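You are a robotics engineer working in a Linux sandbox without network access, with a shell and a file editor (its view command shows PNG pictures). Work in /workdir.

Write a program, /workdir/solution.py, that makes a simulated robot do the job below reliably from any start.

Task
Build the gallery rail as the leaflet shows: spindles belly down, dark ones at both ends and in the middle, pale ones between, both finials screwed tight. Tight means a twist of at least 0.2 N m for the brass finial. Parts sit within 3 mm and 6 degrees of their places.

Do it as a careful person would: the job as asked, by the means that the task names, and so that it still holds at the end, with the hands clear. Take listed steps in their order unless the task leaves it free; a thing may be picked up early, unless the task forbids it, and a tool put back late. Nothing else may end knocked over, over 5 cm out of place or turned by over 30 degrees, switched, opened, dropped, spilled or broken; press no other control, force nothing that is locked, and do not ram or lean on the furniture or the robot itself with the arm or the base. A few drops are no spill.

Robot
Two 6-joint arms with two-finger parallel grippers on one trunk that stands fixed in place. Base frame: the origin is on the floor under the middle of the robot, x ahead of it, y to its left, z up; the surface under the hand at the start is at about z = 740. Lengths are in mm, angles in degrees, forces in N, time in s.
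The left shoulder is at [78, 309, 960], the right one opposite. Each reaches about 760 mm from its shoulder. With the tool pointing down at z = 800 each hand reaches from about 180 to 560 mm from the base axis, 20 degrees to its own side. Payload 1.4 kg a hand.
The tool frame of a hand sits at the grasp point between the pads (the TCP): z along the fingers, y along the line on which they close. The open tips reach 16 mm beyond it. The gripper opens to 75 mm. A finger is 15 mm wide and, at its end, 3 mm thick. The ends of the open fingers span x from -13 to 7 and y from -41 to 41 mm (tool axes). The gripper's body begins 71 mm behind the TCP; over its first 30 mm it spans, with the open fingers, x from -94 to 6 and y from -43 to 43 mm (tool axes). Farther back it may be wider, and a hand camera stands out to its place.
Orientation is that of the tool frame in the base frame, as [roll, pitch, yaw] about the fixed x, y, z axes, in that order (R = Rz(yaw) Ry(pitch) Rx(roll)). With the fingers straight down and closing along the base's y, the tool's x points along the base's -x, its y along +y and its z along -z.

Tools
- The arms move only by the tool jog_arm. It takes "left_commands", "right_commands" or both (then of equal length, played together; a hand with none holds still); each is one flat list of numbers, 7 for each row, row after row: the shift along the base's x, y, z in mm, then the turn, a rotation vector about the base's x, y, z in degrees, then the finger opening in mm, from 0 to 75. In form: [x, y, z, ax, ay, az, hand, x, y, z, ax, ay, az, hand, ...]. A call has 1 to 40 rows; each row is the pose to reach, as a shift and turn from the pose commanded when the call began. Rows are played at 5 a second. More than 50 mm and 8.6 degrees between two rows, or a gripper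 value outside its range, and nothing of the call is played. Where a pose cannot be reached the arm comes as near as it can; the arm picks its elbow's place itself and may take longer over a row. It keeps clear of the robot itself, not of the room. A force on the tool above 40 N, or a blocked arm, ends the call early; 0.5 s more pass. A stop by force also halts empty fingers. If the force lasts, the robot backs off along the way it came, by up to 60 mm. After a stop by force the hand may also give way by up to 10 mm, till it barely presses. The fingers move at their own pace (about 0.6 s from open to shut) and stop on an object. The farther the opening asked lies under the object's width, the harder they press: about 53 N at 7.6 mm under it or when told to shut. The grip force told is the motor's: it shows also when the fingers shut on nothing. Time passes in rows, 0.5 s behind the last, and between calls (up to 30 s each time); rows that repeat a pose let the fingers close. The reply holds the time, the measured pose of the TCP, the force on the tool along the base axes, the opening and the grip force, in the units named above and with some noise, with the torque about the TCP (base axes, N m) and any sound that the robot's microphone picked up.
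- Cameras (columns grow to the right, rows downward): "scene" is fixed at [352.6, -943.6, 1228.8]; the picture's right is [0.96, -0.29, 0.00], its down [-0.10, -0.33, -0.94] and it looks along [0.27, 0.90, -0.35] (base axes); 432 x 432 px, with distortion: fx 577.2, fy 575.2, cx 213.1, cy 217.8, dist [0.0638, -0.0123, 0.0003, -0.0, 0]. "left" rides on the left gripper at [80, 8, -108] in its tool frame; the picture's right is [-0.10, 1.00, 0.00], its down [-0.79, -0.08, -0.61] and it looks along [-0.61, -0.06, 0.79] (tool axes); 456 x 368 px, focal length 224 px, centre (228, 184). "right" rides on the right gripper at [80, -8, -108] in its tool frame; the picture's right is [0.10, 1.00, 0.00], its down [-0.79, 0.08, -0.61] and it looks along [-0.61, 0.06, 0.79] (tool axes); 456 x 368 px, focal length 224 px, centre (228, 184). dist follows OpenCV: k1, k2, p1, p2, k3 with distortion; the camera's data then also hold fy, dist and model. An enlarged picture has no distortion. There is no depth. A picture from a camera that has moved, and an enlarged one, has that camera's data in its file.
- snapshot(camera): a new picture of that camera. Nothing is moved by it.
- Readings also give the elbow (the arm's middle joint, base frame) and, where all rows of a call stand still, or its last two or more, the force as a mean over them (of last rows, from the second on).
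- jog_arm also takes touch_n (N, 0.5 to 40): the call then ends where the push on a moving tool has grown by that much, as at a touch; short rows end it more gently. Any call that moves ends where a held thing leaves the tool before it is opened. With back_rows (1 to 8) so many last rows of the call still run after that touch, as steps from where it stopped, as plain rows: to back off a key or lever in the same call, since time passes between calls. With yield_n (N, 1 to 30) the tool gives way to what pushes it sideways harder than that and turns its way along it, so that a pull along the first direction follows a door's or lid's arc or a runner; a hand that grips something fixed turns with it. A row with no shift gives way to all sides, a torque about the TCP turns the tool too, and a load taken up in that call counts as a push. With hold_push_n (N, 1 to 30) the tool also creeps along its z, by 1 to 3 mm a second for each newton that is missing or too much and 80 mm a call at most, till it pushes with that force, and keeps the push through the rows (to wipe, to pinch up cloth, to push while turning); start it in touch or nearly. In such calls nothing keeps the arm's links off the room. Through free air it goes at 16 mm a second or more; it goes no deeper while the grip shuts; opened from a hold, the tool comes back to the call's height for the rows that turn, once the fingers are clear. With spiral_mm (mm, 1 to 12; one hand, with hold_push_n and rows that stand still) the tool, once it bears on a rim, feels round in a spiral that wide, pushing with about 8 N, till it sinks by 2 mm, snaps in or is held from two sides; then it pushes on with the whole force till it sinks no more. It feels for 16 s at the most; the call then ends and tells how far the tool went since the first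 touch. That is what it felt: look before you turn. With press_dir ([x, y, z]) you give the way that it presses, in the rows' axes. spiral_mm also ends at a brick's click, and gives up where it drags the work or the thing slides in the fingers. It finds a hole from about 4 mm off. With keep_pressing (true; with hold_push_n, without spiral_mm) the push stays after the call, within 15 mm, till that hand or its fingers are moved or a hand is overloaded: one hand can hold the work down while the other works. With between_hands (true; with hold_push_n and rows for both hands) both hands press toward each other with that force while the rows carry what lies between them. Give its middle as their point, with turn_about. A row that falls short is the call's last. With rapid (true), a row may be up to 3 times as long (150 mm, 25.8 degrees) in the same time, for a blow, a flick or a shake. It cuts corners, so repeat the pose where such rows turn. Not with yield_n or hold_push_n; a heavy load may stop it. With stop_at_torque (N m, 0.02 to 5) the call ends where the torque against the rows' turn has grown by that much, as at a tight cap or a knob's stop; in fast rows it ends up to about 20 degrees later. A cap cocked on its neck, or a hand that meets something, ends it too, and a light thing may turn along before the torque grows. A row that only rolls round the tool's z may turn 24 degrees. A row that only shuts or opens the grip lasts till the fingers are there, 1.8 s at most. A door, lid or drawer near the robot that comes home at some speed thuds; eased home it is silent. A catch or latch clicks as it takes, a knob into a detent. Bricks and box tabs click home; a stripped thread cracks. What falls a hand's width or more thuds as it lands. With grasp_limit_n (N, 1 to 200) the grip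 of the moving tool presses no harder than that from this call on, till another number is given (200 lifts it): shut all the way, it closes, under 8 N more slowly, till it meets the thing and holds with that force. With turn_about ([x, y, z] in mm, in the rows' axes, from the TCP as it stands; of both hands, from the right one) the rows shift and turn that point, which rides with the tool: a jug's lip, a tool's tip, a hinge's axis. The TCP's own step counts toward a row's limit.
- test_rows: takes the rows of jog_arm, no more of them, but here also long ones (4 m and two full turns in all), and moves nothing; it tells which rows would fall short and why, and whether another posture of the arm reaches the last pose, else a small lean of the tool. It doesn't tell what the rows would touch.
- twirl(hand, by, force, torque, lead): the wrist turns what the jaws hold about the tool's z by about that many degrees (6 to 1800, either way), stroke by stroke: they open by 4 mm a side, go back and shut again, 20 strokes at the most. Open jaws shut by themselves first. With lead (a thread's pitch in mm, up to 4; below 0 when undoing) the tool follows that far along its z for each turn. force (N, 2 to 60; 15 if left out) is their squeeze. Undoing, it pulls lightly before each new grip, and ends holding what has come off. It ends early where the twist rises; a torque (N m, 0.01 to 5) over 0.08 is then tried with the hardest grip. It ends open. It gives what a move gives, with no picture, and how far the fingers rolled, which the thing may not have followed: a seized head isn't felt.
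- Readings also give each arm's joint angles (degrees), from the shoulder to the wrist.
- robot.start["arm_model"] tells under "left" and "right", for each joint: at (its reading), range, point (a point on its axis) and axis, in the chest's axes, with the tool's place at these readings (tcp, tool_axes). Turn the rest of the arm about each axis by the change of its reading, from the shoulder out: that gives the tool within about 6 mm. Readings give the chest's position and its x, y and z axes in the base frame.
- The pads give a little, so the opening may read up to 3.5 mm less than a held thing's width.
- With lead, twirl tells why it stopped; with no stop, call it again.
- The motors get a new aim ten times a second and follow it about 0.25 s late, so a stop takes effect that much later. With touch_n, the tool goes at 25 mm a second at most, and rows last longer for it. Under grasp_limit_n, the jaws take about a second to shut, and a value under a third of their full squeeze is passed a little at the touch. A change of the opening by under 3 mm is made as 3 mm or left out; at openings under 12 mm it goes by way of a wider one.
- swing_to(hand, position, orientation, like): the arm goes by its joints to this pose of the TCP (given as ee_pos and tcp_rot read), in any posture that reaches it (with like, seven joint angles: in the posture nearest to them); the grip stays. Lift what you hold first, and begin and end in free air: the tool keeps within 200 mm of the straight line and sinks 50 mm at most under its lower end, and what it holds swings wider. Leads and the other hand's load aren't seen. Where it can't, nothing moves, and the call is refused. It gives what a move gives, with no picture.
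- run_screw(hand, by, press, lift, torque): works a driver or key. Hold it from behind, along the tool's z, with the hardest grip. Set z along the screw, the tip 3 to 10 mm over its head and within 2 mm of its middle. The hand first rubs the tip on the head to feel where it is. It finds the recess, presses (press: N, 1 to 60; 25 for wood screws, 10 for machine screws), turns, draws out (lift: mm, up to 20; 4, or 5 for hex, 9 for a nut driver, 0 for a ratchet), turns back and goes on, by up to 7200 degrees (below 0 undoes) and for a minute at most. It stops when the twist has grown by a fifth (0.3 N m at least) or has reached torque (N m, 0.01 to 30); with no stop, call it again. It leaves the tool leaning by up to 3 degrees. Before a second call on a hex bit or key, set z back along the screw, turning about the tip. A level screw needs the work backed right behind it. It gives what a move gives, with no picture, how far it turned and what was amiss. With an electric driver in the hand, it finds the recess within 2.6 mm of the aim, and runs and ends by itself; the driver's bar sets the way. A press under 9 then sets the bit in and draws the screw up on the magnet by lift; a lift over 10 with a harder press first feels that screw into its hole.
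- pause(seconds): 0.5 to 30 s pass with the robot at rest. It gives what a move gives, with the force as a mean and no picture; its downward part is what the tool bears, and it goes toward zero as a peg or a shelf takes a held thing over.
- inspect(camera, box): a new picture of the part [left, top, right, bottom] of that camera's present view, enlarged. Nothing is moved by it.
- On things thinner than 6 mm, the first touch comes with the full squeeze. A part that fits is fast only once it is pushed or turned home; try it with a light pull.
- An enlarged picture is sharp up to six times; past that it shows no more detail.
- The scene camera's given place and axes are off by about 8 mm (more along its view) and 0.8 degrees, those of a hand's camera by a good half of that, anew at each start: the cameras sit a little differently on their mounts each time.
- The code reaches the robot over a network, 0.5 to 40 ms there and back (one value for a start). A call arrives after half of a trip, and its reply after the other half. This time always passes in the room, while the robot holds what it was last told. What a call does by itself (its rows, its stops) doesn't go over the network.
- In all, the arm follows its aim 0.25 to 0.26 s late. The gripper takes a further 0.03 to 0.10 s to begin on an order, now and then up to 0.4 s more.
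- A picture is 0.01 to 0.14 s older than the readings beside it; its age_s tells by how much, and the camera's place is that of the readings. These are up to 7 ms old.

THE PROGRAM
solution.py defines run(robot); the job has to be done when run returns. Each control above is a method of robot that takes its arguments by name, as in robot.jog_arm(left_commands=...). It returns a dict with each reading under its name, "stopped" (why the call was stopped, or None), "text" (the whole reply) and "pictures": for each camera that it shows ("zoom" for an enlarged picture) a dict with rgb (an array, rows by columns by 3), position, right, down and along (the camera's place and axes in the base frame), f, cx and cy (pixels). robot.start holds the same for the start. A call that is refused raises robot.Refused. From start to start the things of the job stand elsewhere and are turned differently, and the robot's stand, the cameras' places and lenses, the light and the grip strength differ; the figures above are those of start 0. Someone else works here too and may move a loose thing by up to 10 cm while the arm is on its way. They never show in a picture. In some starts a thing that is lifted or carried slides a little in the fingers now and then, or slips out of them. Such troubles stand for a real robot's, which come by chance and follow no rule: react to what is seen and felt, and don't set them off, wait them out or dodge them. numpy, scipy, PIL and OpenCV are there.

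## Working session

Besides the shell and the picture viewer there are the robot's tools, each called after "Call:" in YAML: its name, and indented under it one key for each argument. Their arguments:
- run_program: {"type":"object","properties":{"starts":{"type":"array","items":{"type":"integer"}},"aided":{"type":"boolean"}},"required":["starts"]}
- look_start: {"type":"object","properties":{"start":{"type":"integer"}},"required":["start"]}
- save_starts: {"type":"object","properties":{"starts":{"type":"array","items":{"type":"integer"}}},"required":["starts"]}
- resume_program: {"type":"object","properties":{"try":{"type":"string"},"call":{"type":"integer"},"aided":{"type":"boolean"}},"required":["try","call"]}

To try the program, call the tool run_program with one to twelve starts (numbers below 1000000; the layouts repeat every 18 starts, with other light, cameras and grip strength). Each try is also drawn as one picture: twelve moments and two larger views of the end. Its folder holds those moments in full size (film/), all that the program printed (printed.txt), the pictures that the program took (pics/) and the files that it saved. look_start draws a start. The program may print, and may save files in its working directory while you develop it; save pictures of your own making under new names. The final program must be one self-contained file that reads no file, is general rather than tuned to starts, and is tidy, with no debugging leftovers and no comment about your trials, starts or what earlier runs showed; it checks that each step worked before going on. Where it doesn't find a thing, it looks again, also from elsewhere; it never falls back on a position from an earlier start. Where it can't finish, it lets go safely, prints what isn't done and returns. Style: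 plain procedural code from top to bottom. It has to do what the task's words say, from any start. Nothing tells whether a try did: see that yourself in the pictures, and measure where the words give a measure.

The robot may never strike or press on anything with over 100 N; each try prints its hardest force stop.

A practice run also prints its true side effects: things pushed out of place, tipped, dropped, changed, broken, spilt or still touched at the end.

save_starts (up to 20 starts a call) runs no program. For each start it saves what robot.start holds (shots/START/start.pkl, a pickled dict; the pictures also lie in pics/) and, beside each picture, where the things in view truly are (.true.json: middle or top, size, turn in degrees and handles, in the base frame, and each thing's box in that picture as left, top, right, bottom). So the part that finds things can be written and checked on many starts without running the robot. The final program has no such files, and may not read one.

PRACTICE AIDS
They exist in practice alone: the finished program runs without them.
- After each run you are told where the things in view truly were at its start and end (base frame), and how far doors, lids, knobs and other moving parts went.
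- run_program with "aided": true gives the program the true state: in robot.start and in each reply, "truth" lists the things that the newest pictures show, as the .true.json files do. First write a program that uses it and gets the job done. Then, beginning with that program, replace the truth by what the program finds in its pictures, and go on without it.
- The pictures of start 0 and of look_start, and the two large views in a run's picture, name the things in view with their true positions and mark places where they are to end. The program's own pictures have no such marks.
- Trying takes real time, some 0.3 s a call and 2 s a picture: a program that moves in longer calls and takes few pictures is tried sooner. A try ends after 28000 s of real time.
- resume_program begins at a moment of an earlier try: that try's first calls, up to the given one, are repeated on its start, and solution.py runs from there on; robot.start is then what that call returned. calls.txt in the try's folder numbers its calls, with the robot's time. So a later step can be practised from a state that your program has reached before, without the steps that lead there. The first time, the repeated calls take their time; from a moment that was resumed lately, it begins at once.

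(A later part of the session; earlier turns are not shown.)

```bash
cd /workdir; cat src/00_head.py src/10_geom.py src/30_motion.py
```

```text
"""Builds the gallery rail: posts, spindles, top rail and finials, in the leaflet's order.

The arms' readings are off by some degrees, so each arm is first calibrated on the holes of the
two rails. All parts are then found, gripped and set in by fitting their outlines to pictures
from the hand cameras. Lengths are in mm, angles in degrees; a pose is (position, rotation).
"""
import itertools

import cv2
import numpy as np
from scipy import ndimage
from scipy.spatial.transform import Rotation

# ---------------------------------------------------------------- the kit and the robot

TABLE = 740.0
RAIL_LENGTH = 470.0
PITCH = 430.0 / 9
ROD_AT = 215.0
SOCKETS = (np.arange(8) - 3.5) * PITCH
DARK, PALE = "red", "tan"
PATTERN = [DARK, PALE, PALE, DARK, DARK, PALE, PALE, DARK]
BLOCK_SLOTS = (np.arange(4) - 1.5) * 44.0
TENON = 12.0
RAILS = ("bottom", "top")
# Length, width and height of the boards, and the places and radii of their holes.
BOARD = {"bottom": (RAIL_LENGTH, 50.0, 20.0), "top": (RAIL_LENGTH, 32.0, 14.0), "block": (180.0, 56.0, 22.0)}
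HOLES = {"bottom": [(s, 4.3) for s in SOCKETS],
         "top": [(-ROD_AT, 3.5)] + [(s, 4.3) for s in SOCKETS] + [(ROD_AT, 3.5)],
         "block": []}
# Turned parts as (height, radius) from the lower end up.
PROFILE = {
    "spindle": [(0, 2.2), (2, 4), (12, 4), (12, 8), (20, 8), (23.5, 5.2), (33, 8.9), (36, 8.9), (56, 4.7), (61.3, 4.6),
                (63.5, 6.7), (64.7, 6.7), (67, 4.7), (70, 7), (82, 7), (82, 4), (92, 4), (94, 2.2)],
    "post": [(0, 12), (16, 12), (22, 9.5), (27, 12), (43, 12), (48, 9.5), (54, 12), (70, 12)],
    "finial": [(0, 8.5), (12.5, 8.5), (16.8, 12.5), (27, 12.5), (35, 2.5)],
    "rod": [(0, 2.9), (95, 2.9)]}
# A post with its rod standing out of it.
PROFILE["stem"] = PROFILE["post"] + [(70, 2.9), (95, 2.9)]
# The slopes at which a finial's axis comes to lie: on its head's side, tipped onto its foot, or on its cone.
FINIAL_SLOPES = (0, 13, -51)

# At what height a part is gripped, and its radius there.
GRIP_AT = {"spindle": 77.0, "post": 56.0, "finial": 23.0, "rod": 62.0}
GRIP_RADIUS = {"spindle": 7.0, "post": 12.0, "finial": 13.0, "rod": 3.0, "top": 16.0}
# The bottom rail is worked on at this distance, where a hand can stand upright over its rods.
WORK_X = 435.0
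RAILS_APART = 95.0
# Kind, colour and number of all things, in the order in which they are looked for.
KIT = [("bottom", "red", 1), ("top", "red", 1), ("block", "tan", 2), ("spindle", DARK, 4), ("spindle", PALE, 4),
       ("post", "red", 2), ("finial", "brass", 2)]
# Where the parts belong: kind, colour, place along the bottom rail, height over the table, and how deep they go in.
SEATS = ([("post", "red", side * ROD_AT, 20.0, 95.0) for side in (1, -1)]
         + [("spindle", colour, place, 8.0, TENON) for colour, place in zip(PATTERN, SOCKETS)]
         + [("top", "red", 0.0, 90.0, 25.0)]
         + [("finial", "brass", side * ROD_AT, 110.0, 5.0) for side in (1, -1)])
# A finial that is set on its rod is this many turns from home.
FINIAL_TURNS = 6.0
# The twist that is aimed at, and the least that will do where the pads slide first, in N m.
TWIST, LEAST_TWIST = 0.36, 0.24
# The part of the table that is searched, in cells, and the share of an outline that proves a thing.
CELL = 3.0
PLAN = np.array(np.meshgrid(np.arange(170, 880, CELL), np.arange(-640, 640, CELL), indexing="ij"))
GOOD_FIT = 0.45

HANDS = ("left", "right")
SIDE = {"left": 1, "right": -1}
OTHER = {"left": "right", "right": "left"}
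JOINTS = [0, 1, 3, 4, 5, 6]
LINK_MASS = [1.47, 0.98, 0.47, 0.4, 0.7]
# Half the backlash of the first joint and of the wrist's middle joint.
BASE_PLAY, WRIST_PLAY = 0.07, 0.12
# A finger's outline as (tool z, thickness, reach toward the tool's -x).
FINGER = [(15.5, 2.9, 4), (6, 4.6, 11), (-12, 7.6, 20), (-30, 15, 36), (-48, 23, 62), (-62, 23, 94)]
# The gripper's body, the wrist and the camera, as boxes (low corner, high corner) in the tool's frame.
HAND_BOXES = np.array([[[-94, -62, -105], [8, 62, -62]], [[-94, -50, -215], [8, 50, -105]],
                       [[0, -24, -150], [100, 24, -92]]], float)
# The robot's trunk and stand, with the room that a hand leaves them: front, half the width, and top.
TRUNK = np.array([165.0, 450, 1000])
# Nothing on the table reaches up to the first height, save the finials on the gallery, which stay under the second.
CLEAR, OVER_FINIALS = 868.0, 900.0
UP = np.array([0.0, 0.0, 1.0])
ZERO = np.zeros(3)


class Trouble(Exception):
    """A step that went wrong."""


# ---------------------------------------------------------------- geometry and kinematics

def turn(vector):
    return cv2.Rodrigues(np.radians(np.asarray(vector, float)))[0]


def turn_vector(rotation):
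    return Rotation.from_matrix(rotation).as_rotvec(degrees=True)


def unit(v):
    return v / (np.linalg.norm(v, axis=-1, keepdims=True) + 1e-12)


def yawed(angle):
    return turn([0, 0, angle])


def heading(v):
    return np.degrees(np.arctan2(v[1], v[0]))


def wrap(angle, period=360):
    return (angle + period / 2) % period - period / 2


def tool_rotation(yaw, pitch):
    """Fingers down, then leant forward by pitch, with 'forward' at the heading yaw."""
    return yawed(yaw) @ turn([0, -pitch, 0]) @ np.diag([-1.0, 1.0, -1.0])


def shortest_turn(a, b):
    """The rotation that takes the direction a to the direction b."""
    axis = np.cross(a, b)
    return turn(unit(axis) * np.degrees(np.arctan2(np.linalg.norm(axis), a @ b)))


def compose(a, b):
    return a[0] + a[1] @ b[0], a[1] @ b[1]


def placed(pose, points):
    return pose[0] + points @ pose[1].T


def inverse(a):
    return -a[1].T @ a[0], a[1].T


def shifted(pose, shift):
    return pose[0] + np.asarray(shift, float), pose[1]


def read_arm(start, hand):
    """The arm's model, its camera's mount and its still unknown errors."""
    model, picture = start["arm_model"][hand], start["pictures"][hand]
    chest = np.array(start["chest position"], float)
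    tool = np.array(model["tcp"]) + chest, Rotation.from_matrix(np.array(model["tool_axes"]).T).as_matrix()
    return {"at": np.array(model["at"])[JOINTS], "range": np.array(model["range"])[JOINTS], "tool": tool,
            "points": np.array(model["point"])[JOINTS] + chest, "axes": unit(np.array(model["axis"])[JOINTS]),
            "mount": compose(inverse(tool), picture_pose(picture)), "errors": ERROR_MEAN.copy(), "grey": np.zeros(2),
            "f": picture["f"], "centre": np.array([picture["cx"], picture["cy"]]), "size": np.array(np.shape(picture["rgb"])[1::-1])}


def picture_pose(picture):
    axes = np.array([picture["right"], picture["down"], picture["along"]], float).T
    return np.array(picture["position"], float), Rotation.from_matrix(axes).as_matrix()


def forward(arm, q):
    """The tool's pose and each joint's point and axis at the joint angles q."""
    shift, rotation, points, axes = ZERO, np.eye(3), [], []
    for point, axis, angle in zip(arm["points"], arm["axes"], q - arm["at"]):
        points.append(shift + rotation @ point)
        axes.append(rotation @ axis)
        step = turn(axis * angle)
        shift, rotation = shift + rotation @ (point - step @ point), rotation @ step
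    return compose((shift, rotation), arm["tool"]), np.array(points), np.array(axes)


def solve_joints(arm, pose, near=None):
    """The joint angles for a pose, sought near some angles first, and how far they fall short of it."""
    q = np.array(arm["at"] if near is None else near, float)
    for _ in range(40):
        (p, rotation), points, axes = forward(arm, q)
        miss = np.r_[pose[0] - p, 3 * turn_vector(pose[1] @ rotation.T)]
        jacobian = np.vstack([np.radians(np.cross(axes, p - points)).T, 3 * axes.T])
        step = np.linalg.solve(jacobian.T @ jacobian + 0.02 * np.eye(6), jacobian.T @ miss)
        new = np.clip(q + step * min(1, 25 / (np.abs(step).max() + 1e-9)), *arm["range"].T)
        if np.abs(new - q).max() < 0.002:
            break
        q = new
    found = q, np.linalg.norm(miss)
    if near is None or found[1] < 5:
        return found
    # The wrist may have to roll the long way round.
    return min(found, solve_joints(arm, pose), key=lambda option: option[1])


# An arm's errors: 6 joint offsets, 4 sags per N m, the base's shift and tilt, the camera's shift and turn.
ERROR_MEAN = np.r_[np.zeros(6), 0.06, 0.05, 0.35, 0.5, np.zeros(11)]
ERROR_SPREAD = np.r_[1, 1.2, 1.2, 3.5, 3, 3, 0.04, 0.06, 0.15, 0.4, 15, 6, 4, 0.3, 0.3, 4, 4, 4, 0.5, 0.5, 0.5]


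def gravity_torques(arm, q):
    (_, rotation), points, axes = forward(arm, q)
    centres = np.array([(points[1] + points[2]) / 2, (points[2] + points[3]) / 2, points[3], points[4],
                        points[5] + 50 * rotation[:, 2]])
    weights = np.outer(LINK_MASS, -0.00981 * UP)
    return np.array([np.cross(centres[i - 1:] - points[i], weights[i - 1:]).sum(0) @ axes[i] for i in range(1, 5)])


def joint_errors(arm, q):
    torques = gravity_torques(arm, q)
    return arm["errors"][:6] + np.r_[0, arm["errors"][6:10] * torques, 0] + np.eye(6)[4] * WRIST_PLAY * np.tanh(torques[3] / 0.03)


def base_error(arm):
    tilt = turn(np.r_[arm["errors"][13:15], 0])
    return arm["errors"][10:13] + arm["points"][0] - tilt @ arm["points"][0], tilt


def true_tool(arm, q):
    """Where the tool truly is when its motors read q."""
    return compose(base_error(arm), forward(arm, q + joint_errors(arm, q))[0])


def true_mount(arm):
    return compose(arm["mount"], (arm["errors"][15:18], turn(arm["errors"][18:21])))


def joints_for(arm, pose, q=None):
    """The motor angles that bring the tool truly to a pose, and their room to the joints' ends."""
    free = dict(arm, range=arm["range"] + [-8, 8])
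    q, miss = solve_joints(free, compose(inverse(base_error(arm)), pose), q)
    q = q - joint_errors(arm, q - joint_errors(arm, q))
    low, high = arm["range"].T + [[0, 0, 22, 0, 0, 0], [0, 0, 0, 0, 0, 0]]
    return q, min((q - low).min(), (high - q).min()) if miss < 0.3 else -10 - miss


# ---------------------------------------------------------------- moving and looking

def note(job, reply):
    """Keeps a reply's readings, and follows how far each arm lags in the backlash of its first joint."""
    before = {hand: read_joints(job, hand)[0] for hand in HANDS}
    job["reading"].update(reply)
    for hand in HANDS:
        job["lag"][hand] = np.clip(job["lag"][hand] + before[hand] - read_joints(job, hand)[0], -BASE_PLAY, BASE_PLAY)
    return reply


def read_pose(job, hand):
    return (np.array(job["reading"][hand + "_ee_pos"], float),
            Rotation.from_euler("xyz", job["reading"][hand + "_tcp_rot"], degrees=True).as_matrix())


def read_joints(job, hand, pose=None):
    rough = np.array(job["reading"][hand + "_joint angles"], float)[JOINTS]
    return solve_joints(job["arm"][hand], pose or read_pose(job, hand), rough)[0]


def link_joints(job, hand, pose=None):
    return read_joints(job, hand, pose) + np.eye(6)[0] * job["lag"][hand]


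def here(job, hand):
    """The tool's true pose."""
    return true_tool(job["arm"][hand], link_joints(job, hand))


def gap(job, hand):
    return job["reading"][hand + "_finger_gap"]


def play(job, paths, **options):
    """Plays equally long lists of motor poses, one for each moving hand. Tells why it was stopped."""
    for first in range(0, len(next(iter(paths.values()))), 40):
        rows = {}
        for hand, path in paths.items():
            p, rotation = job["command"][hand]
            rows[hand + "_commands"] = [float(x) for pose in path[first:first + 40] for x in
                                        (*(pose[0] - p), *turn_vector(pose[1] @ rotation.T), job["opening"][hand])]
        reply = note(job, job["robot"].jog_arm(**rows, **options))
        stopped = reply["stopped"] or ("out of reach" if "out of reach" in reply["text"] else None)
        for hand, path in paths.items():
            job["command"][hand] = read_pose(job, hand) if stopped else path[first:first + 40][-1]
        if stopped:
            return stopped
    return None


def motor_pose(job, hand, pose):
    arm = job["arm"][hand]
    return forward(arm, joints_for(arm, pose, read_joints(job, hand))[0])[0]


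def line(job, starts, ends, step):
    """Straight paths for the hands between motor poses; the tools turn as their joints would take them."""
    joints = {hand: [solve_joints(job["arm"][hand], pose, read_joints(job, hand))[0] for pose in (starts[hand], ends[hand])]
              for hand in ends}
    count = int(np.ceil(max(max(np.linalg.norm(ends[hand][0] - starts[hand][0]) / step for hand in ends), 1)))
    while True:
        paths = {}
        for hand, (a, b) in joints.items():
            whole = turn_vector(ends[hand][1] @ starts[hand][1].T)
            wide = np.linalg.norm(whole) > 60 or abs(b[5] - a[5]) > 90
            paths[hand] = [(starts[hand][0] + t * (ends[hand][0] - starts[hand][0]),
                            forward(job["arm"][hand], a + t * (b - a))[0][1] if wide else turn(whole * t) @ starts[hand][1])
                           for t in np.arange(1, count + 1) / count]
        turns = [np.linalg.norm(turn_vector(b[1] @ a[1].T))
                 for hand, path in paths.items() for a, b in zip([starts[hand]] + path, path)]
        if max(turns) < min(8, 2 + step / 4) or count > 150:
            return paths
        count += 1 + count // 8


def over_all(job, hand, tool):
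    """A tool pose raised till the hand and its load are over all things."""
    return above(tool, job["load"].get(hand), OVER_FINIALS if job["things"] and job["top"]["seat"] else CLEAR)


def raised(job, hand, path):
    """A path of motor poses with those raised at which the hand or its load would hang too low."""
    arm, q, rows = job["arm"][hand], read_joints(job, hand), []
    for pose in path:
        q = solve_joints(arm, pose, q)[0]
        tool = true_tool(arm, q)
        rows.append(shifted(pose, over_all(job, hand, tool)[0] - tool[0]))
    return rows


def split_rows(job, paths):
    """The paths with their long rows split, so that the robot accepts them."""
    paths = {hand: [job["command"][hand]] + path for hand, path in paths.items()}
    lengths = np.max([np.linalg.norm(np.diff([p for p, _ in path], axis=0), axis=1) for path in paths.values()], axis=0)
    return {hand: [shifted(b, t * (a[0] - b[0])) for a, b, length in zip(path, path[1:], lengths)
                   for t in np.linspace(1, 0, 2 + int(length / 48))[1:]] for hand, path in paths.items()}


def move(job, poses, step=35, hold=0, high=False, **options):
    """Takes the tools in straight lines to true poses, by some mm a row. Tells why it was stopped."""
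    paths = line(job, job["command"], {hand: motor_pose(job, hand, pose) for hand, pose in poses.items()}, step)
    if high:
        paths = split_rows(job, {hand: raised(job, hand, path) + path[-1:] for hand, path in paths.items()})
    return play(job, {hand: path + path[-1:] * hold for hand, path in paths.items()}, **options)


def travel(job, poses, step=35, high=False):
    """A move through free air, with time to settle; what is left of the way after a stop or a lost aim is made up."""
    for _ in range(3):
        stopped = move(job, poses, step, 1 + int(step / 8), high)
        check_loads(job)
        if stopped and "force" in stopped:
            raise Trouble("the arm met something on its way")
        astray = [hand for hand in poses if np.linalg.norm(read_pose(job, hand)[0] - job["command"][hand][0]) > 16
                  or np.linalg.norm(turn_vector(read_pose(job, hand)[1] @ job["command"][hand][1].T)) > 3.5]
        if not stopped and not astray:
            return
        for hand in astray:
            job["command"][hand] = read_pose(job, hand)


def check_loads(job):
    for hand, (kind, _) in list(job["load"].items()):
        if gap(job, hand) < GRIP_RADIUS[kind] / 2:
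            del job["load"][hand]
            job["carried"] = job["carried"] if job["load"] else None
            raise Trouble(f"a {kind} slipped out of the {hand} hand")


def rise(job, hands):
    """Takes the tools straight up till they are over all things."""
    tops = {hand: over_all(job, hand, here(job, hand)) for hand in hands}
    if any(top[0][2] > here(job, hand)[0][2] + 6 for hand, top in tops.items()):
        travel(job, tops, 20)


def fly(job, poses):
    """Takes the tools up, and over all things to poses."""
    rise(job, poses)
    travel(job, poses, high=True)


def set_fingers(job, openings, **options):
    job["opening"].update(openings)
    return play(job, {hand: [job["command"][hand]] * 2 for hand in openings}, **options)


def park_pose(hand):
    return np.array([270.0, SIDE[hand] * 440, 1000]), tool_rotation(SIDE[hand] * 15, 0)


def park(job, hands):
    away = [hand for hand in hands if np.linalg.norm(here(job, hand)[0] - park_pose(hand)[0]) > 25]
    if away:
        fly(job, {hand: park_pose(hand) for hand in away})


def place_view(job, view):
    """Sets a view's true camera and tool poses and its colour cast, as they are known now."""
    arm = job["arm"][view["hand"]]
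    view["grey"] = arm["grey"]
    view["tool"] = true_tool(arm, view["q"])
    view["camera"] = compose(view["tool"], true_mount(arm))
    return view


def look(job, hand, box=None):
    """A view from a hand's camera, of the whole picture or of a box in it."""
    if box is None:
        picture = job["robot"].snapshot(camera=hand)["pictures"][hand]
    else:
        picture = job["robot"].inspect(camera=hand, box=[int(round(x)) for x in box])["pictures"]["zoom"]
    tool = compose(picture_pose(picture), inverse(job["arm"][hand]["mount"]))
    return place_view(job, {"hand": hand, "rgb": np.asarray(picture["rgb"]), "f": picture["f"], "gap": gap(job, hand),
                            "centre": np.array([picture["cx"], picture["cy"]]) - 0.5, "q": link_joints(job, hand, tool)})


def look_at(job, hand, points, margin):
    """An enlarged view that holds the points with some mm round them."""
    arm = job["arm"][hand]
    size = arm["size"]
    pixels, depth = project(dict(arm, camera=compose(here(job, hand), true_mount(arm))), np.atleast_2d(points))
    room = (margin * arm["f"] / np.maximum(depth, 40))[:, None]
    low, high = np.clip((pixels - room).min(0), 0, size), np.clip((pixels + room).max(0), 0, size)
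    span = size * np.clip(((high - low) / size).max(), 1 / 6, 1)
    low = np.clip((low + high - span) / 2, 0, size - span)
    return look(job, hand, [*low, *(low + span)])


def look_wide(job, hand):
    """The two quarters of the picture that the gripper leaves free, each enlarged."""
    width, height = job["arm"][hand]["size"]
    return [look(job, hand, [left, 0, left + width / 2, height / 2]) for left in (0, width / 2)]
```

```bash
cd /workdir; cat src/50_find.py
```

```text
# ---------------------------------------------------------------- finding the parts

def length_of(kind):
    return PROFILE[kind][-1][0]


def radius_of(kind):
    return max(radius for _, radius in PROFILE[kind])


def along_axis(pose, heights):
    return pose[0] + np.multiply.outer(heights, pose[1][:, 2])


def middle_of(thing):
    kind = thing["kind"]
    return along_axis(thing["pose"], length_of(kind) / 2 if kind in PROFILE else BOARD[kind][2])


def upright(pose):
    return pose[1][2, 2] > 0.9


def standing(point):
    return np.array(point, float), np.eye(3)


def lying(kind, middle, angle, slope=0):
    """The pose of a turned part that lies on the table with its middle at (x, y) and its top toward a heading."""
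    rotation = yawed(angle) @ turn([0, 90 - slope, 0])
    lowest = (np.array(PROFILE[kind]) @ [rotation[2, 2], rotation[2, 0]]).min()
    return np.r_[middle[:2] - rotation[:2, 2] * length_of(kind) / 2, TABLE - lowest], rotation


def floor_at(known, place):
    """How high over the table a thing rests at a place: on a block, or not at all."""
    blocks = [pose for kind, pose in known if kind == "block"]
    return BOARD["block"][2] * any(distance_to("block", pose, np.r_[place[:2], TABLE + 5]) < 0 for pose in blocks)


def finial_rests(middle, known):
    """All the ways in which a finial may rest at a place."""
    poses = [lying("finial", middle, angle, slope) for slope in FINIAL_SLOPES for angle in range(0, 360, 40)]
    return [shifted(pose, floor_at(known, middle) * UP) for pose in [standing([*middle[:2], TABLE])] + poses]


def new_thing(job, kind, colour, pose=None, on=None, seat=None):
    """A thing is 'seen' while its pose is known, moves with what it is 'on', and has a 'seat' once it is built in."""
    job["things"].append({"kind": kind, "colour": colour, "pose": pose, "seen": pose is not None, "on": on, "seat": seat,
                          "turns": 0.0, "tight": False})
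    return job["things"][-1]


def open_seats(job, kind):
    return [seat for seat in SEATS if seat[0] == kind and all(thing["seat"] != seat for thing in job["things"])]


def seat_pose(job, seat):
    return compose(job["bottom"]["pose"], standing([seat[2], 0, seat[3]]))


def at_end(job, kind, side):
    """The rod, post or finial that is built in at one end, if any."""
    return next((thing for thing in job["things"] if thing["seat"] and thing["seat"][0] == kind and side * thing["seat"][2] > 0), None)


def set_pose(job, thing, pose):
    for other in job["things"]:
        if other["on"] is thing:
            other["pose"] = compose(pose, compose(inverse(thing["pose"]), other["pose"]))
    thing.update(pose=pose, seen=True)


def solids(job, *but):
    """(kind, pose) of all that is known to be on the table, save some things."""
    return [(thing["kind"], thing["pose"]) for thing in job["things"]
            if thing["seen"] and (thing["on"] or thing)["seen"] and not any(thing is other for other in but)]


def convex_pieces(kind, pose, grow=0.0):
    """Sets of points whose convex hulls make up a part, grown by some mm."""
    if kind in BOARD:
        length, width, height = BOARD[kind]
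        pieces = np.array([list(itertools.product((-1, 1), (-1, 1), (0, 1)))]) * [length / 2 + grow, width / 2 + grow, height + grow]
    else:
        angles = np.linspace(0, 2 * np.pi, 16, endpoint=False)
        rings = np.array([np.c_[(r + grow) * np.cos(angles), (r + grow) * np.sin(angles), np.full(16, h)] for h, r in PROFILE[kind]])
        rings[[0, -1], :, 2] += [[-grow], [grow]]
        pieces = np.concatenate([rings[:-1], rings[1:]], axis=1)
    return pose[0] + pieces @ pose[1].T


def silhouette(view, parts, grow=0.0):
    """1 where the picture shows one of the parts, given as (kind, pose)."""
    mask = np.zeros(view["rgb"].shape[:2], np.uint8)
    for kind, pose in parts:
        pixels, depth = project(view, convex_pieces(kind, pose, grow))
        if depth.max() > 20 and (pixels.max((0, 1)) > 0).all() and (pixels.min((0, 1)) < mask.shape[::-1]).all():
            for piece in np.clip(pixels * 8, -1e5, 1e5).round().astype(np.int32):
                cv2.fillConvexPoly(mask, cv2.convexHull(piece), 1, shift=3)
    return mask


def unclaimed(view, known):
    """1 where the picture shows neither the gripper nor one of the known things."""
    return free_mask(view) * (1 - silhouette(view, known, 2.5))


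def colour_plans(views, colour, heights, known):
    """Plans of the table at some heights: in what share of the views each cell has the colour."""
    cells = np.vstack([np.dstack([*PLAN, np.full(PLAN[0].shape, TABLE + height)]) for height in heights]).astype(np.float32)
    hits, counts = 0, 0.3
    for view in views:
        mask = unclaimed(view, known)
        pixels, depth = project(view, cells)
        both = cv2.remap(np.dstack([colour_map(view, colour) * mask, mask]), pixels.astype(np.float32), None, cv2.INTER_LINEAR)
        weight = (depth > 40) * np.minimum(1, (350 / depth) ** 2)
        hits, counts = hits + both[..., 0] * weight, counts + both[..., 1] * weight
    return np.split((hits / counts).astype(np.float32), len(heights))


def patch_score(plan, length, width, angle):
    """How well a rectangle of the colour, with little of it round about, fits at each cell of a plan."""
    reach = np.arange(-int(length / 2 / CELL) - 5, int(length / 2 / CELL) + 6) * CELL
    x, y = np.meshgrid(reach, reach, indexing="ij")
    along, across = np.abs(np.tensordot(yawed(-angle)[:2, :2], [x, y], 1))
    outside = np.maximum(along - length / 2, across - width / 2)
    inner, ring = outside < -1, (outside > 6) & (outside < 13)
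    return cv2.filter2D(plan, -1, (inner / inner.sum() - 0.7 * ring / ring.sum()).astype(np.float32))


def peaks(scores, angles, count, apart):
    """The best places (x, y) and angles in score plans, one for each angle; they lie apart by (along, across) at least."""
    best, found = np.max(scores, axis=0), []
    while len(found) < count and best.max() > 0.2:
        i, j = np.unravel_index(best.argmax(), best.shape)
        place, angle = PLAN[:, i, j], angles[np.argmax([score[i, j] for score in scores])]
        along, across = np.abs(np.tensordot(yawed(-angle)[:2, :2], PLAN - place[:, None, None], 1))
        best[(along < apart[0]) & (across < apart[1])] = 0
        found.append((place, angle))
    return found


def guess_boards(views, kind, colour, known, count, floor=0.0):
    """Poses, at some height over the table, at which the colours suggest a board of this kind."""
    (length, width, height), angles = BOARD[kind], np.arange(0, 180, 4.0)
    plan, = colour_plans(views, colour, [floor + height], known)
    scores = [patch_score(plan, length, width, angle) for angle in angles]
    return [shifted(board_pose([*place, angle]), floor * UP) for place, angle in peaks(scores, angles, count, (0.8 * length, width))]


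def guess_poses(views, kind, colour, known, count):
    """Poses on the table at which the colours suggest a thing of this kind; each guess is a list of rivals."""
    if kind in BOARD:
        return [[pose] for pose in guess_boards(views, kind, colour, known, count)]
    length, width, angles = length_of(kind), 1.7 * radius_of(kind), np.arange(0, 180, 10.0)
    plans = colour_plans(views, colour, [radius_of(kind), 0.45 * length, 0.8 * length], known)
    on_end = peaks([np.mean([patch_score(plan, width, width, 0) for plan in plans], axis=0)], [0], count, (22, 22))
    on_side = peaks([patch_score(plans[0], length, width, angle) for angle in angles], angles, count, (25, 20))
    guesses = [[standing([*place, TABLE])] for place, _ in on_end]
    if kind != "finial":
        return guesses + [[lying(kind, place, angle + more) for more in (0, 180)] for place, angle in on_side]
    # A finial that has slipped may have come to rest on a block.
    plan, = colour_plans(views, colour, [BOARD["block"][2] + radius_of(kind)], [part for part in known if part[0] != "block"])
    on_block = [peak for peak in peaks([patch_score(plan, width, width, 0)], [0], count, (22, 22)) if floor_at(known, peak[0])]
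    return guesses + [finial_rests(place, known) for place, _ in on_side + on_block]


def best_views(views, kind, pose, known, count):
    """The few views that show most of a thing, the nearer the better."""
    points = along_axis(pose, np.linspace(0, length_of(kind), 5)) if kind in PROFILE else core_points(kind, pose)
    merits = []
    for view in views:
        pixels, depth = project(view, points)
        seen = (sample(free_mask(view), pixels) > 0.9) & (depth > 40)
        for other, other_pose in in_the_way([view], points, known) if seen.any() else ():
            seen &= ~hidden_by(other, other_pose, points, view["camera"][0])
        merits.append((seen * view["f"] / depth).mean() * seen.mean())
    return [views[i] for i in np.argsort(merits)[::-1][:count] if merits[i] > 0]


def in_the_way(views, points, known, margin=20):
    """Those of the known things, save the thin rods, that may hide some of the points."""
    paths = np.vstack([(points[:, None] + np.arange(6, 200, 4)[:, None] * unit(view["camera"][0] - points)[:, None]).reshape(-1, 3)
                       for view in views])
    return [(kind, pose) for kind, pose in known if kind != "rod" and distance_to(kind, pose, paths).min() < margin]


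def hidden_share(view, points, known):
    """The share of some points that the known things hide from a view."""
    return np.any([hidden_by(kind, pose, points, view["camera"][0]) for kind, pose in known], axis=0).mean()


def distance_to(kind, pose, points):
    """Roughly how far points lie outside a part."""
    local = (points - pose[0]) @ pose[1]
    if kind in BOARD:
        half = np.array(BOARD[kind]) / 2
        beyond = np.abs(local - half * UP) - half
    else:
        heights, radii = np.array(PROFILE[kind], float).T
        radius = np.interp(local[..., 2], heights + 1e-6 * np.arange(len(heights)), radii)
        half = heights[-1] / 2
        beyond = np.stack([np.hypot(local[..., 0], local[..., 1]) - radius, np.abs(local[..., 2] - half) - half], -1)
    return np.linalg.norm(np.maximum(beyond, 0), axis=-1) + np.minimum(beyond.max(-1), 0)


def core_points(kind, pose):
    """Points inside a turned part's outline, or on a board's top, for telling its colour."""
    if kind in PROFILE:
        return along_axis(pose, np.linspace(0.2, 0.85, 9) * length_of(kind))
    length, width, _ = BOARD[kind]
    along, across = np.meshgrid(np.linspace(-0.47, 0.47, 15) * length, [-0.35 * width, 0.35 * width])
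    return on_board(kind, pose, along.ravel(), across.ravel())


def colour_match(view, kind, colour, pose, known):
    """How well (0 to 1) the colour fills a thing's silhouette and ends at it."""
    inside, around = silhouette(view, [(kind, pose)]), silhouette(view, [(kind, pose)], 5)
    doubtful = [(other, other_pose) for other, other_pose in known if colour != "brass" or other == "finial"]
    front = silhouette(view, in_the_way([view], core_points(kind, pose), known, 4), 1.5)
    weight = free_mask(view) * (1 - front) * np.maximum(inside, around * (1 - silhouette(view, doubtful, 2)))
    found = colour_map(view, colour)
    return (weight * inside * found).sum() / ((weight * np.maximum(inside, found)).sum() + 1e-6)


def fit_resting(views, kind, colour, pose, known, search, turning=0):
    """Fits a thing that may have slid and turned on what it rests on. Gives its pose and how well (0 to 1) it fits."""
    fits = []
    freedoms = [slide(way, 2 + search, search) for way in np.eye(3)[:2]]
    if kind in BOARD or not upright(pose):
        freedoms.append(swivel(UP, core_points(kind, pose).mean(0), 2 + turning, turning))
    for view in best_views(views, kind, pose, known, 3):
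        others = in_the_way([view], core_points(kind, pose), known)
        fitted, share, found = fit_outline([view], kind, pose, freedoms, others)
        fits.append((fitted, np.sqrt(share) * min(1, found / 30) * colour_match(view, kind, colour, fitted, known)))
        if fits[0][1] < 0.15:
            break
    if not fits:
        return pose, 0
    return max(fits[:2], key=lambda fit: fit[1])[0], np.mean([fit for _, fit in fits])


def find_things(views, kind, colour, known, count, former):
    """The poses of up to count things of a kind on the table, apart from the known ones, best first.

    Their former poses are tried too.
    """
    def tried(pose, search, turning):
        return fit_resting(views, kind, colour, pose, known, search, turning)

    # A board that has slid lengthwise still fits its former pose fairly well.
    fits = [(pose, fit * (0.8 if kind in BOARD else 1.1)) for pose, fit in (tried(pose, 4, 2) for pose in former)]
    for rivals in guess_poses(views, kind, colour, known, count + 2):
        turning = 5 if kind in BOARD else 24 if len(rivals) > 2 else 10
        ranked = sorted((tried(pose, 6, turning) for pose in rivals), key=lambda fit: -fit[1])
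        # In a single view a finial's rests look alike, so a heading has to suit all views.
        fits += [tried(pose, 4, 0) for pose, _ in ranked[:4]] if kind == "finial" else ranked[:1]
    found = []
    for pose, fit in sorted(fits, key=lambda fit: -fit[1]):
        core = core_points(kind, pose)
        if fit > GOOD_FIT and all(distance_to(*other, core).min() > 2 for other in known + [(kind, p) for p in found]):
            found.append(pose)
    return found[:count]


def wood_share(views, parts):
    """The share of the parts' silhouettes, over all views, that shows wood."""
    masks = [silhouette(view, parts, -1.5) * free_mask(view) for view in views]
    return sum((mask * colour_map(view, "wood")).sum() for mask, view in zip(masks, views)) / (np.sum(masks) + 1)


def find_gallery(job, views):
    """Finds the bottom rail anew with all that is built onto it, going by the top rail once that is on."""
    bottom = job["bottom"]
    rail = job["top"] if job["top"]["seat"] else bottom
    parts = [thing for thing in job["things"] if thing is bottom or thing["seat"]]
    kind, former, fits = rail["kind"], rail["pose"], []

    def moved(things, pose):
        return [(thing["kind"], compose(pose, compose(inverse(former), thing["pose"]))) for thing in things]

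    for guess in [former] + guess_boards(views, kind, "red", [], 3, former[0][2] - TABLE):
        pose, fit = fit_resting(views, kind, "red", guess, moved([thing for thing in parts if thing is not rail], guess), 6, 5)
        # One rail's outline may fit on the other's face, but then the rest stands where there is no wood.
        fits.append((fit * wood_share(views, moved(parts, pose)) ** 4 * (0.9 if guess is former else 1), pose))
    fit, pose = max(fits, key=lambda option: option[0])
    bottom["seen"] = False
    if fit > GOOD_FIT:
        set_pose(job, bottom, moved([bottom], pose)[0][1])


def slot_pose(kind, pose, along):
    """The pose of a spindle that stands in a board."""
    return standing(on_board(kind, pose, along) - TENON * UP)


def find_in_blocks(job, views, missing):
    """Looks into the blocks' slots for missing spindles of one colour."""
    blocks = [thing for thing in job["things"] if thing["kind"] == "block" and thing["seen"]]
    slots = [(block, slot_pose("block", block["pose"], along)) for block in blocks for along in BLOCK_SLOTS]
    freedoms = [slide(way, 2, 3) for way in np.eye(3)[:2]]
    for block, pose in slots:
        beside = [("block", block["pose"])] + [("spindle", other) for _, other in slots if other is not pose]
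        shown = best_views(views, "spindle", pose, beside, 4) if missing else []
        colours = [colour_at([view], missing[0]["colour"], along_axis(pose, np.arange(35, 80, 5)))[0].mean() for view in shown]
        if shown and np.median(colours) > 0.5:
            others = in_the_way(shown, core_points("spindle", pose), beside)
            if np.median([fit_outline([view], "spindle", pose, freedoms, others)[1] for view in shown]) > GOOD_FIT:
                missing.pop().update(pose=pose, seen=True, on=block)


def find_in_seats(job, views, missing):
    """Looks whether missing parts of one kind and colour already stand where they belong."""
    for seat in open_seats(job, missing[0]["kind"]) if missing and job["bottom"]["seen"] else ():
        pose = seat_pose(job, seat)
        if missing and seat[1] == missing[0]["colour"] and fit_resting(views, *seat[:2], pose, solids(job), 2)[1] > GOOD_FIT:
            missing.pop().update(pose=pose, seen=True, on=job["bottom"], seat=seat)


def lose_missing(job, views):
    """Looks at the posts and spindles that were built in, and notes those that are gone. Gives them."""
    gone = [thing for thing in job["things"] if thing["kind"] in ("post", "spindle") and thing["seat"]
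            and fit_resting(views, thing["kind"], thing["colour"], thing["pose"], solids(job, thing), 3)[1] < GOOD_FIT * 2 / 3]
    for thing in gone:
        thing.update(seen=False, on=None, seat=None)
    return gone


def survey(job, views):
    """Finds the gallery and all loose things anew in the views."""
    for thing in job["things"]:
        if thing["on"] and not thing["seat"]:
            thing.update(seen=False, on=None)
    find_gallery(job, views)
    # Under a finial nothing can leave its seat.
    if job["bottom"]["seen"] and len(open_seats(job, "finial")) == 2:
        lose_missing(job, views)
    for kind, colour, _ in KIT[1:]:
        group = [thing for thing in job["things"] if (thing["kind"], thing["colour"]) == (kind, colour)
                 and not thing["seat"] and thing is not job["carried"]]
        former = [thing["pose"] for thing in group if thing["seen"]]
        for thing in group:
            thing["seen"] = False
        if kind == "spindle":
            find_in_blocks(job, views, list(group))
        if kind in PROFILE:
            find_in_seats(job, views, [thing for thing in group if not thing["seen"]])
        missing = [thing for thing in group if not thing["seen"]]
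        if missing:
            for thing, pose in zip(missing, find_things(views, kind, colour, solids(job), len(missing), former)):
                set_pose(job, thing, pose)
```

```bash
cd /workdir; cat src/60_plan.py
```

```text
# ---------------------------------------------------------------- choosing a grip

def cloud(parts):
    """Balls (x, y, z, radius) that stand for the parts, given as (kind, pose)."""
    balls = [np.zeros((0, 4))]
    for kind, pose in parts:
        if kind in BOARD:
            length, width, _ = BOARD[kind]
            along, across = np.meshgrid(np.linspace(-0.5, 0.5, int(length / 6)) * length, np.linspace(-0.5, 0.5, 5) * width)
            radii = (np.abs(across.ravel()) < 0.4 * width) * width / 8
            balls.append(np.c_[on_board(kind, pose, along.ravel(), across.ravel()) - np.outer(radii, UP), radii])
        else:
            heights = np.arange(0.4 * radius_of(kind), length_of(kind) - 2, 3)
            balls.append(np.c_[along_axis(pose, heights), np.interp(heights, *np.transpose(PROFILE[kind]))])
    return np.vstack(balls)


def hand_corners(tool):
    boxes = [list(itertools.product(*box.T)) for box in HAND_BOXES]
    return tool[0] + np.vstack(boxes) @ tool[1].T


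def finger_points(tool, opening):
    return tool[0] + np.vstack([finger_corners(opening, side) for side in (-1, 1)]) @ tool[1].T


def clearance(tool, opening, balls):
    """How far the hand keeps from the balls, and its body from the table and the trunk."""
    local = (balls[:, :3] - tool[0]) @ tool[1]
    x, y, z = local.T
    heights, thick, reach = np.array(FINGER[::-1]).T
    half = np.interp(z, heights, thick) / 2
    beyond = [np.c_[np.maximum(x - 7, -np.interp(z, heights, reach) - x), np.abs(np.abs(y) - opening / 2 - half) - half,
                    np.maximum(z - 16, heights[0] - z)]]
    beyond += [np.maximum(low - local, local - high) for low, high in HAND_BOXES]
    nearest = (np.linalg.norm(np.maximum(beyond, 0), axis=2) - balls[:, 3]).min(initial=50)
    corners = hand_corners(tool)
    sideways = np.c_[corners[:, 0], np.abs(corners[:, 1]), corners[:, 2]]
    return min(nearest, corners[:, 2].min() - TABLE, ((sideways - TRUNK) * [1, 0.4, 1]).max(1).min())


def above(tool, load=None, level=CLEAR):
    """The pose raised till the hand and its load, given as (kind, pose in the tool), are over a level."""
    points = [hand_corners(tool), finger_points(tool, 40)]
    if load:
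        points.append(convex_pieces(load[0], compose(tool, load[1])).reshape(-1, 3))
    return shifted(tool, max(0, level - np.vstack(points)[:, 2].min()) * UP)


def pitch_of(tool):
    return np.degrees(np.arctan2(-tool[1][2, 0], -tool[1][2, 2]))


def approach(tool, load=None):
    """Where the way down to a grip begins; a hand that leans far forward comes in at a slant."""
    top = above(tool, load)
    back = 3.5 * max(0, pitch_of(tool) - 45) * min(1, (top[0][2] - tool[0][2]) / 100)
    return shifted(top, -back * np.cross(tool[1][:, 1], UP))


def pose_cost(job, hand, tool, top, opening, balls):
    """How awkward a tool pose is, with the way down to it from top; infinite if it can't be had."""
    arm = job["arm"][hand]
    if np.linalg.norm((tool[0] - 130 * tool[1][:, 2] - arm["points"][0])[:2]) > 660:
        return np.inf
    if tool[1][2, 2] > -0.2 or hand_corners(tool)[:, 2].min() < TABLE + 1.5:
        return np.inf
    slanted = np.linalg.norm((top[0] - tool[0])[:2]) > 3
    free = min(clearance(shifted(tool, t * (top[0] - tool[0])), opening, balls) for t in np.arange(0, 0.9 if slanted else 0.1, 0.2))
    if free < 1.5:
        return np.inf
    q, room = joints_for(arm, tool)
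    if room > 2:
        room = min(room, joints_for(arm, top, q)[1])
    if room <= 2:
        return np.inf
    # A nearly straight elbow makes the arm wander.
    tight = max(0, 12 - free) ** 2 + max(0, 12 - room) ** 2 + max(0, 72 - q[2]) ** 2 / 6
    return tight / 8 + abs(pitch_of(tool) - 15) / 10 + abs(q[5]) / 45 + abs(q[4] - 90) / 30


def opening_for(kind):
    return 2 * GRIP_RADIUS[kind] + 14


def lowest(kind, pose):
    return convex_pieces(kind, pose)[..., 2].min()


def gripping(point, rotation, floor):
    """The tool's pose at a point, raised till the fingers clear a floor."""
    return shifted((point, rotation), max(0, floor + 3 - finger_points((point, rotation), 0)[:, 2].min()) * UP)


def grips(kind, pose):
    """The tool poses that grip a turned part squarely, each with the part's pose in the tool."""
    axis, floor = pose[1][:, 2], lowest(kind, pose)
    if upright(pose):
        rotations = [tool_rotation(yaw, pitch) for yaw in range(-120, 121, 15) for pitch in (0, 15, 25, 35, 43, 50, 57, 63, 67)]
    else:
        rotations = [tool_rotation(heading(way * axis), pitch) for way in (1, -1) for pitch in range(-45, 56, 5)]
    for rotation in rotations:
        tool, across = gripping(along_axis(pose, GRIP_AT[kind]), rotation, floor), unit(np.cross(rotation[:, 1], axis))
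        yield tool, compose(inverse(tool), (pose[0], np.c_[across, np.cross(axis, across), axis]))


def spins(point):
    """The poses of a turned part that stands at a point."""
    return [(np.array(point, float), yawed(yaw)) for yaw in range(-180, 180, 15)]


def best_goal(job, hand, load, goals, balls, start):
    """The least awkward of some poses for a hand's load, and how awkward it is. A hand that leans back sees little of it."""
    ends = [compose(goal, inverse(load[1])) for goal in goals]
    costs = [pose_cost(job, hand, end, above(end, load), opening_for(load[0]), balls) + np.linalg.norm(end[0] - start) / 300
             + max(0, -pitch_of(end)) / 2 for end in ends]
    return goals[int(np.argmin(costs))], min(costs)


def best_grip(job, thing, goals, pose=None):
    """The least awkward way to take a part, from its own pose or another, to one of some poses, or None."""
    kind = thing["kind"]
    balls, plans = cloud(solids(job, thing)), []
    for hand in HANDS:
        ends = {}
        for tool, held in grips(kind, pose or thing["pose"]):
            key = tuple(np.round(np.r_[held[0], 20 * held[1][:, 2]]))
            if key in ends and ends[key][1] == np.inf:
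                continue
            cost = pose_cost(job, hand, tool, approach(tool, (kind, held)), opening_for(kind), balls)
            if cost < np.inf and key not in ends:
                ends[key] = best_goal(job, hand, (kind, held), goals, balls, tool[0])
            if cost < np.inf and ends[key][1] < np.inf:
                plans.append({"cost": cost + ends[key][1], "at goal": ends[key][1], "goal": ends[key][0],
                              "hand": hand, "tool": tool, "held": held, "opening": opening_for(kind)})
    return min(plans, key=lambda plan: plan["cost"], default=None)


def free_spots(job, thing, reserved=()):
    """The best open places for setting a part down: one for each hand, and one that both reach."""
    balls, spots = cloud(solids(job, thing) + list(reserved)), []
    for hands in (["left"], ["right"], HANDS):
        places = np.array(list(itertools.product(range(250, 440, 15), range(-520, 521, 20), [TABLE])))
        free = np.linalg.norm(places[:, None, :2] - balls[:, :2], axis=2).min(1)
        reach = np.max([np.linalg.norm((places - job["arm"][hand]["points"][0])[:, :2], axis=1) for hand in hands], axis=0)
        spots.append(places[np.argmin(np.maximum(0, 110 - free) + 0.4 * np.abs(reach - 310))])
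    return spots


def step_aside(job, thing, goals=None, reserved=()):
    """A plan that stands a part on an open place, or else lays it there, so that it can go on to one of the goals; or None."""
    kind, spots = thing["kind"], free_spots(job, thing, reserved)
    on_end = [spins(spot) for spot in spots if kind != "spindle"]
    on_side = [[compose(lying(kind, spot, angle), (ZERO, yawed(roll))) for roll in (0, 180)]
               for spot in spots for angle in range(0, 360, 30)]
    for rests in (on_end, on_side):
        plans = []
        for plan in filter(None, (best_grip(job, thing, poses) for poses in rests)):
            onward = (best_grip(job, thing, goals[::2], plan["goal"]) if goals
                      else {"cost": abs(plan["goal"][0][1] - thing["pose"][0][1]) / 100})
            if onward:
                plans.append((plan["cost"] + 2 * onward["cost"], plan))
        if plans:
            return min(plans, key=lambda option: option[0])[1]
    return None


def makeshift_grip(job, thing, reserved):
    """A plan that fetches a part to an open place with the jaws askew to it, or with their very tips; or None."""
    kind, pose = thing["kind"], thing["pose"]
    balls, floor, options = cloud(solids(job, thing)), lowest(kind, pose), []
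    for hand, yaw, pitch, short in itertools.product(HANDS, range(-180, 180, 10), (*range(-30, 45, 10), 45, 48, 51, 54), (0, 5, 10)):
        slant = abs(wrap(yaw - heading(pose[1][:, 2]), 180)) * (not upright(pose))
        if slant <= 45 or kind == "finial":
            rotation, opening = tool_rotation(yaw, pitch), opening_for(kind) + min(16, slant / 2)
            tool = gripping(along_axis(pose, min(GRIP_AT[kind], 0.6 * length_of(kind))) - short * rotation[:, 2], rotation, floor)
            cost = pose_cost(job, hand, tool, approach(tool), opening, balls) + min(slant, 95 - slant) / 3 + short
            options.append({"cost": cost, "hand": hand, "tool": tool, "held": compose(inverse(tool), pose), "opening": opening})
    plan = min(options, key=lambda option: option["cost"])
    rests = [(spot + (pose[0][2] - floor) * UP, yawed(angle) @ pose[1])
             for spot in free_spots(job, thing, reserved) for angle in range(0, 360, 15)]
    # A part whose top points away from the robot is the easiest to stand up.
    for choice in ([rest for rest in rests if upright(rest) or rest[1][0, 2] > 0.3], rests):
        plan["goal"], more = best_goal(job, plan["hand"], (kind, plan["held"]), choice, balls, plan["tool"][0])
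        if plan["cost"] + more < np.inf:
            return plan
    return None


def rail_path(job):
    """Poses for drawing the bottom rail near, between the blocks. It shoves the top rail before it and then backs off."""
    pose, paths = job["bottom"]["pose"], []
    blocks = cloud([(kind, place) for kind, place in solids(job) if kind == "block"])[:, :3]
    start = np.r_[pose[0][:2], heading(pose[1][:, 0])]
    nearest = WORK_X - RAILS_APART + (BOARD["bottom"][1] + BOARD["top"][1]) / 2
    for y in range(-150, 151, 10):
        path = [board_pose(place) for place in (*np.linspace(start, [nearest, y, 90], 7)[1:], [WORK_X, y, 90])]
        free = min(distance_to("bottom", step, blocks).min(initial=100) for step in path)
        paths.append((10 * max(0, 35 - free) + abs(y), path))
    return min(paths, key=lambda option: option[0])[1]


def handle_grip(job, hand, handle, path):
    """The best tool pose for gripping a rod or its post, and for following the bottom rail along a path."""
    kind, rail = handle["kind"], job["bottom"]["pose"]
    fixed = cloud(solids(job, job["top"], job["bottom"], *(thing for thing in job["things"] if thing["on"] is job["bottom"])))
    options = []
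    for tool, _ in grips(kind, handle["pose"]):
        cost = pose_cost(job, hand, tool, approach(tool), opening_for(kind), cloud(solids(job, handle)))
        for pose in (compose(step, compose(inverse(rail), tool)) for step in path if cost < np.inf):
            cost += pose_cost(job, hand, pose, pose, opening_for(kind), fixed) / 3
        options.append((cost, tool))
    cost, tool = min(options, key=lambda option: option[0])
    if cost == np.inf:
        raise Trouble("the bottom rail can't be drawn near")
    return tool


def watch_pose(job, hand, point, working):
    """A pose from which a hand's camera sees a point from the side, while the other tool is at a working pose."""
    arm, other = job["arm"][hand], job["arm"][OTHER[hand]]
    joints = forward(other, joints_for(other, working)[0])[1]
    busy = np.vstack([hand_corners(working), working[0], np.linspace(joints[2], joints[4], 6)])
    facing = unit((point - compose(working, other["mount"])[0]) * [1, 1, 0])
    sights, options = point + np.outer([1, 12, 30, 50], UP), []
    for way, distance, slope in itertools.product((25, 40, 55, 70, 85, 100), (280, 340, 420), (0.55, 0.8)):
        rotation = tool_rotation(-SIDE[hand] * way, 65 - np.degrees(np.arctan(slope)))
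        forth = yawed(-SIDE[hand] * way)[:, 0]
        eye = point + distance * (slope * UP - forth)
        tool = eye - rotation @ arm["mount"][0], rotation
        apart = np.linalg.norm(np.vstack([hand_corners(tool), tool[0]])[:, None] - busy, axis=2).min()
        if apart > 110 and above(tool)[0][2] < tool[0][2] + 1 and joints_for(arm, tool)[1] > 5:
            hidden = sum(hidden_by(kind, pose, sights, eye).sum() for kind, pose in solids(job) if kind != "rod")
            options.append((hidden + 4 * (forth @ facing) ** 2 + abs(way - 60) / 40 + distance / 300 + slope + 100 / apart, tool))
    if not options:
        raise Trouble(f"the {hand} hand has no place to watch from")
    return min(options, key=lambda option: option[0])[1]
```

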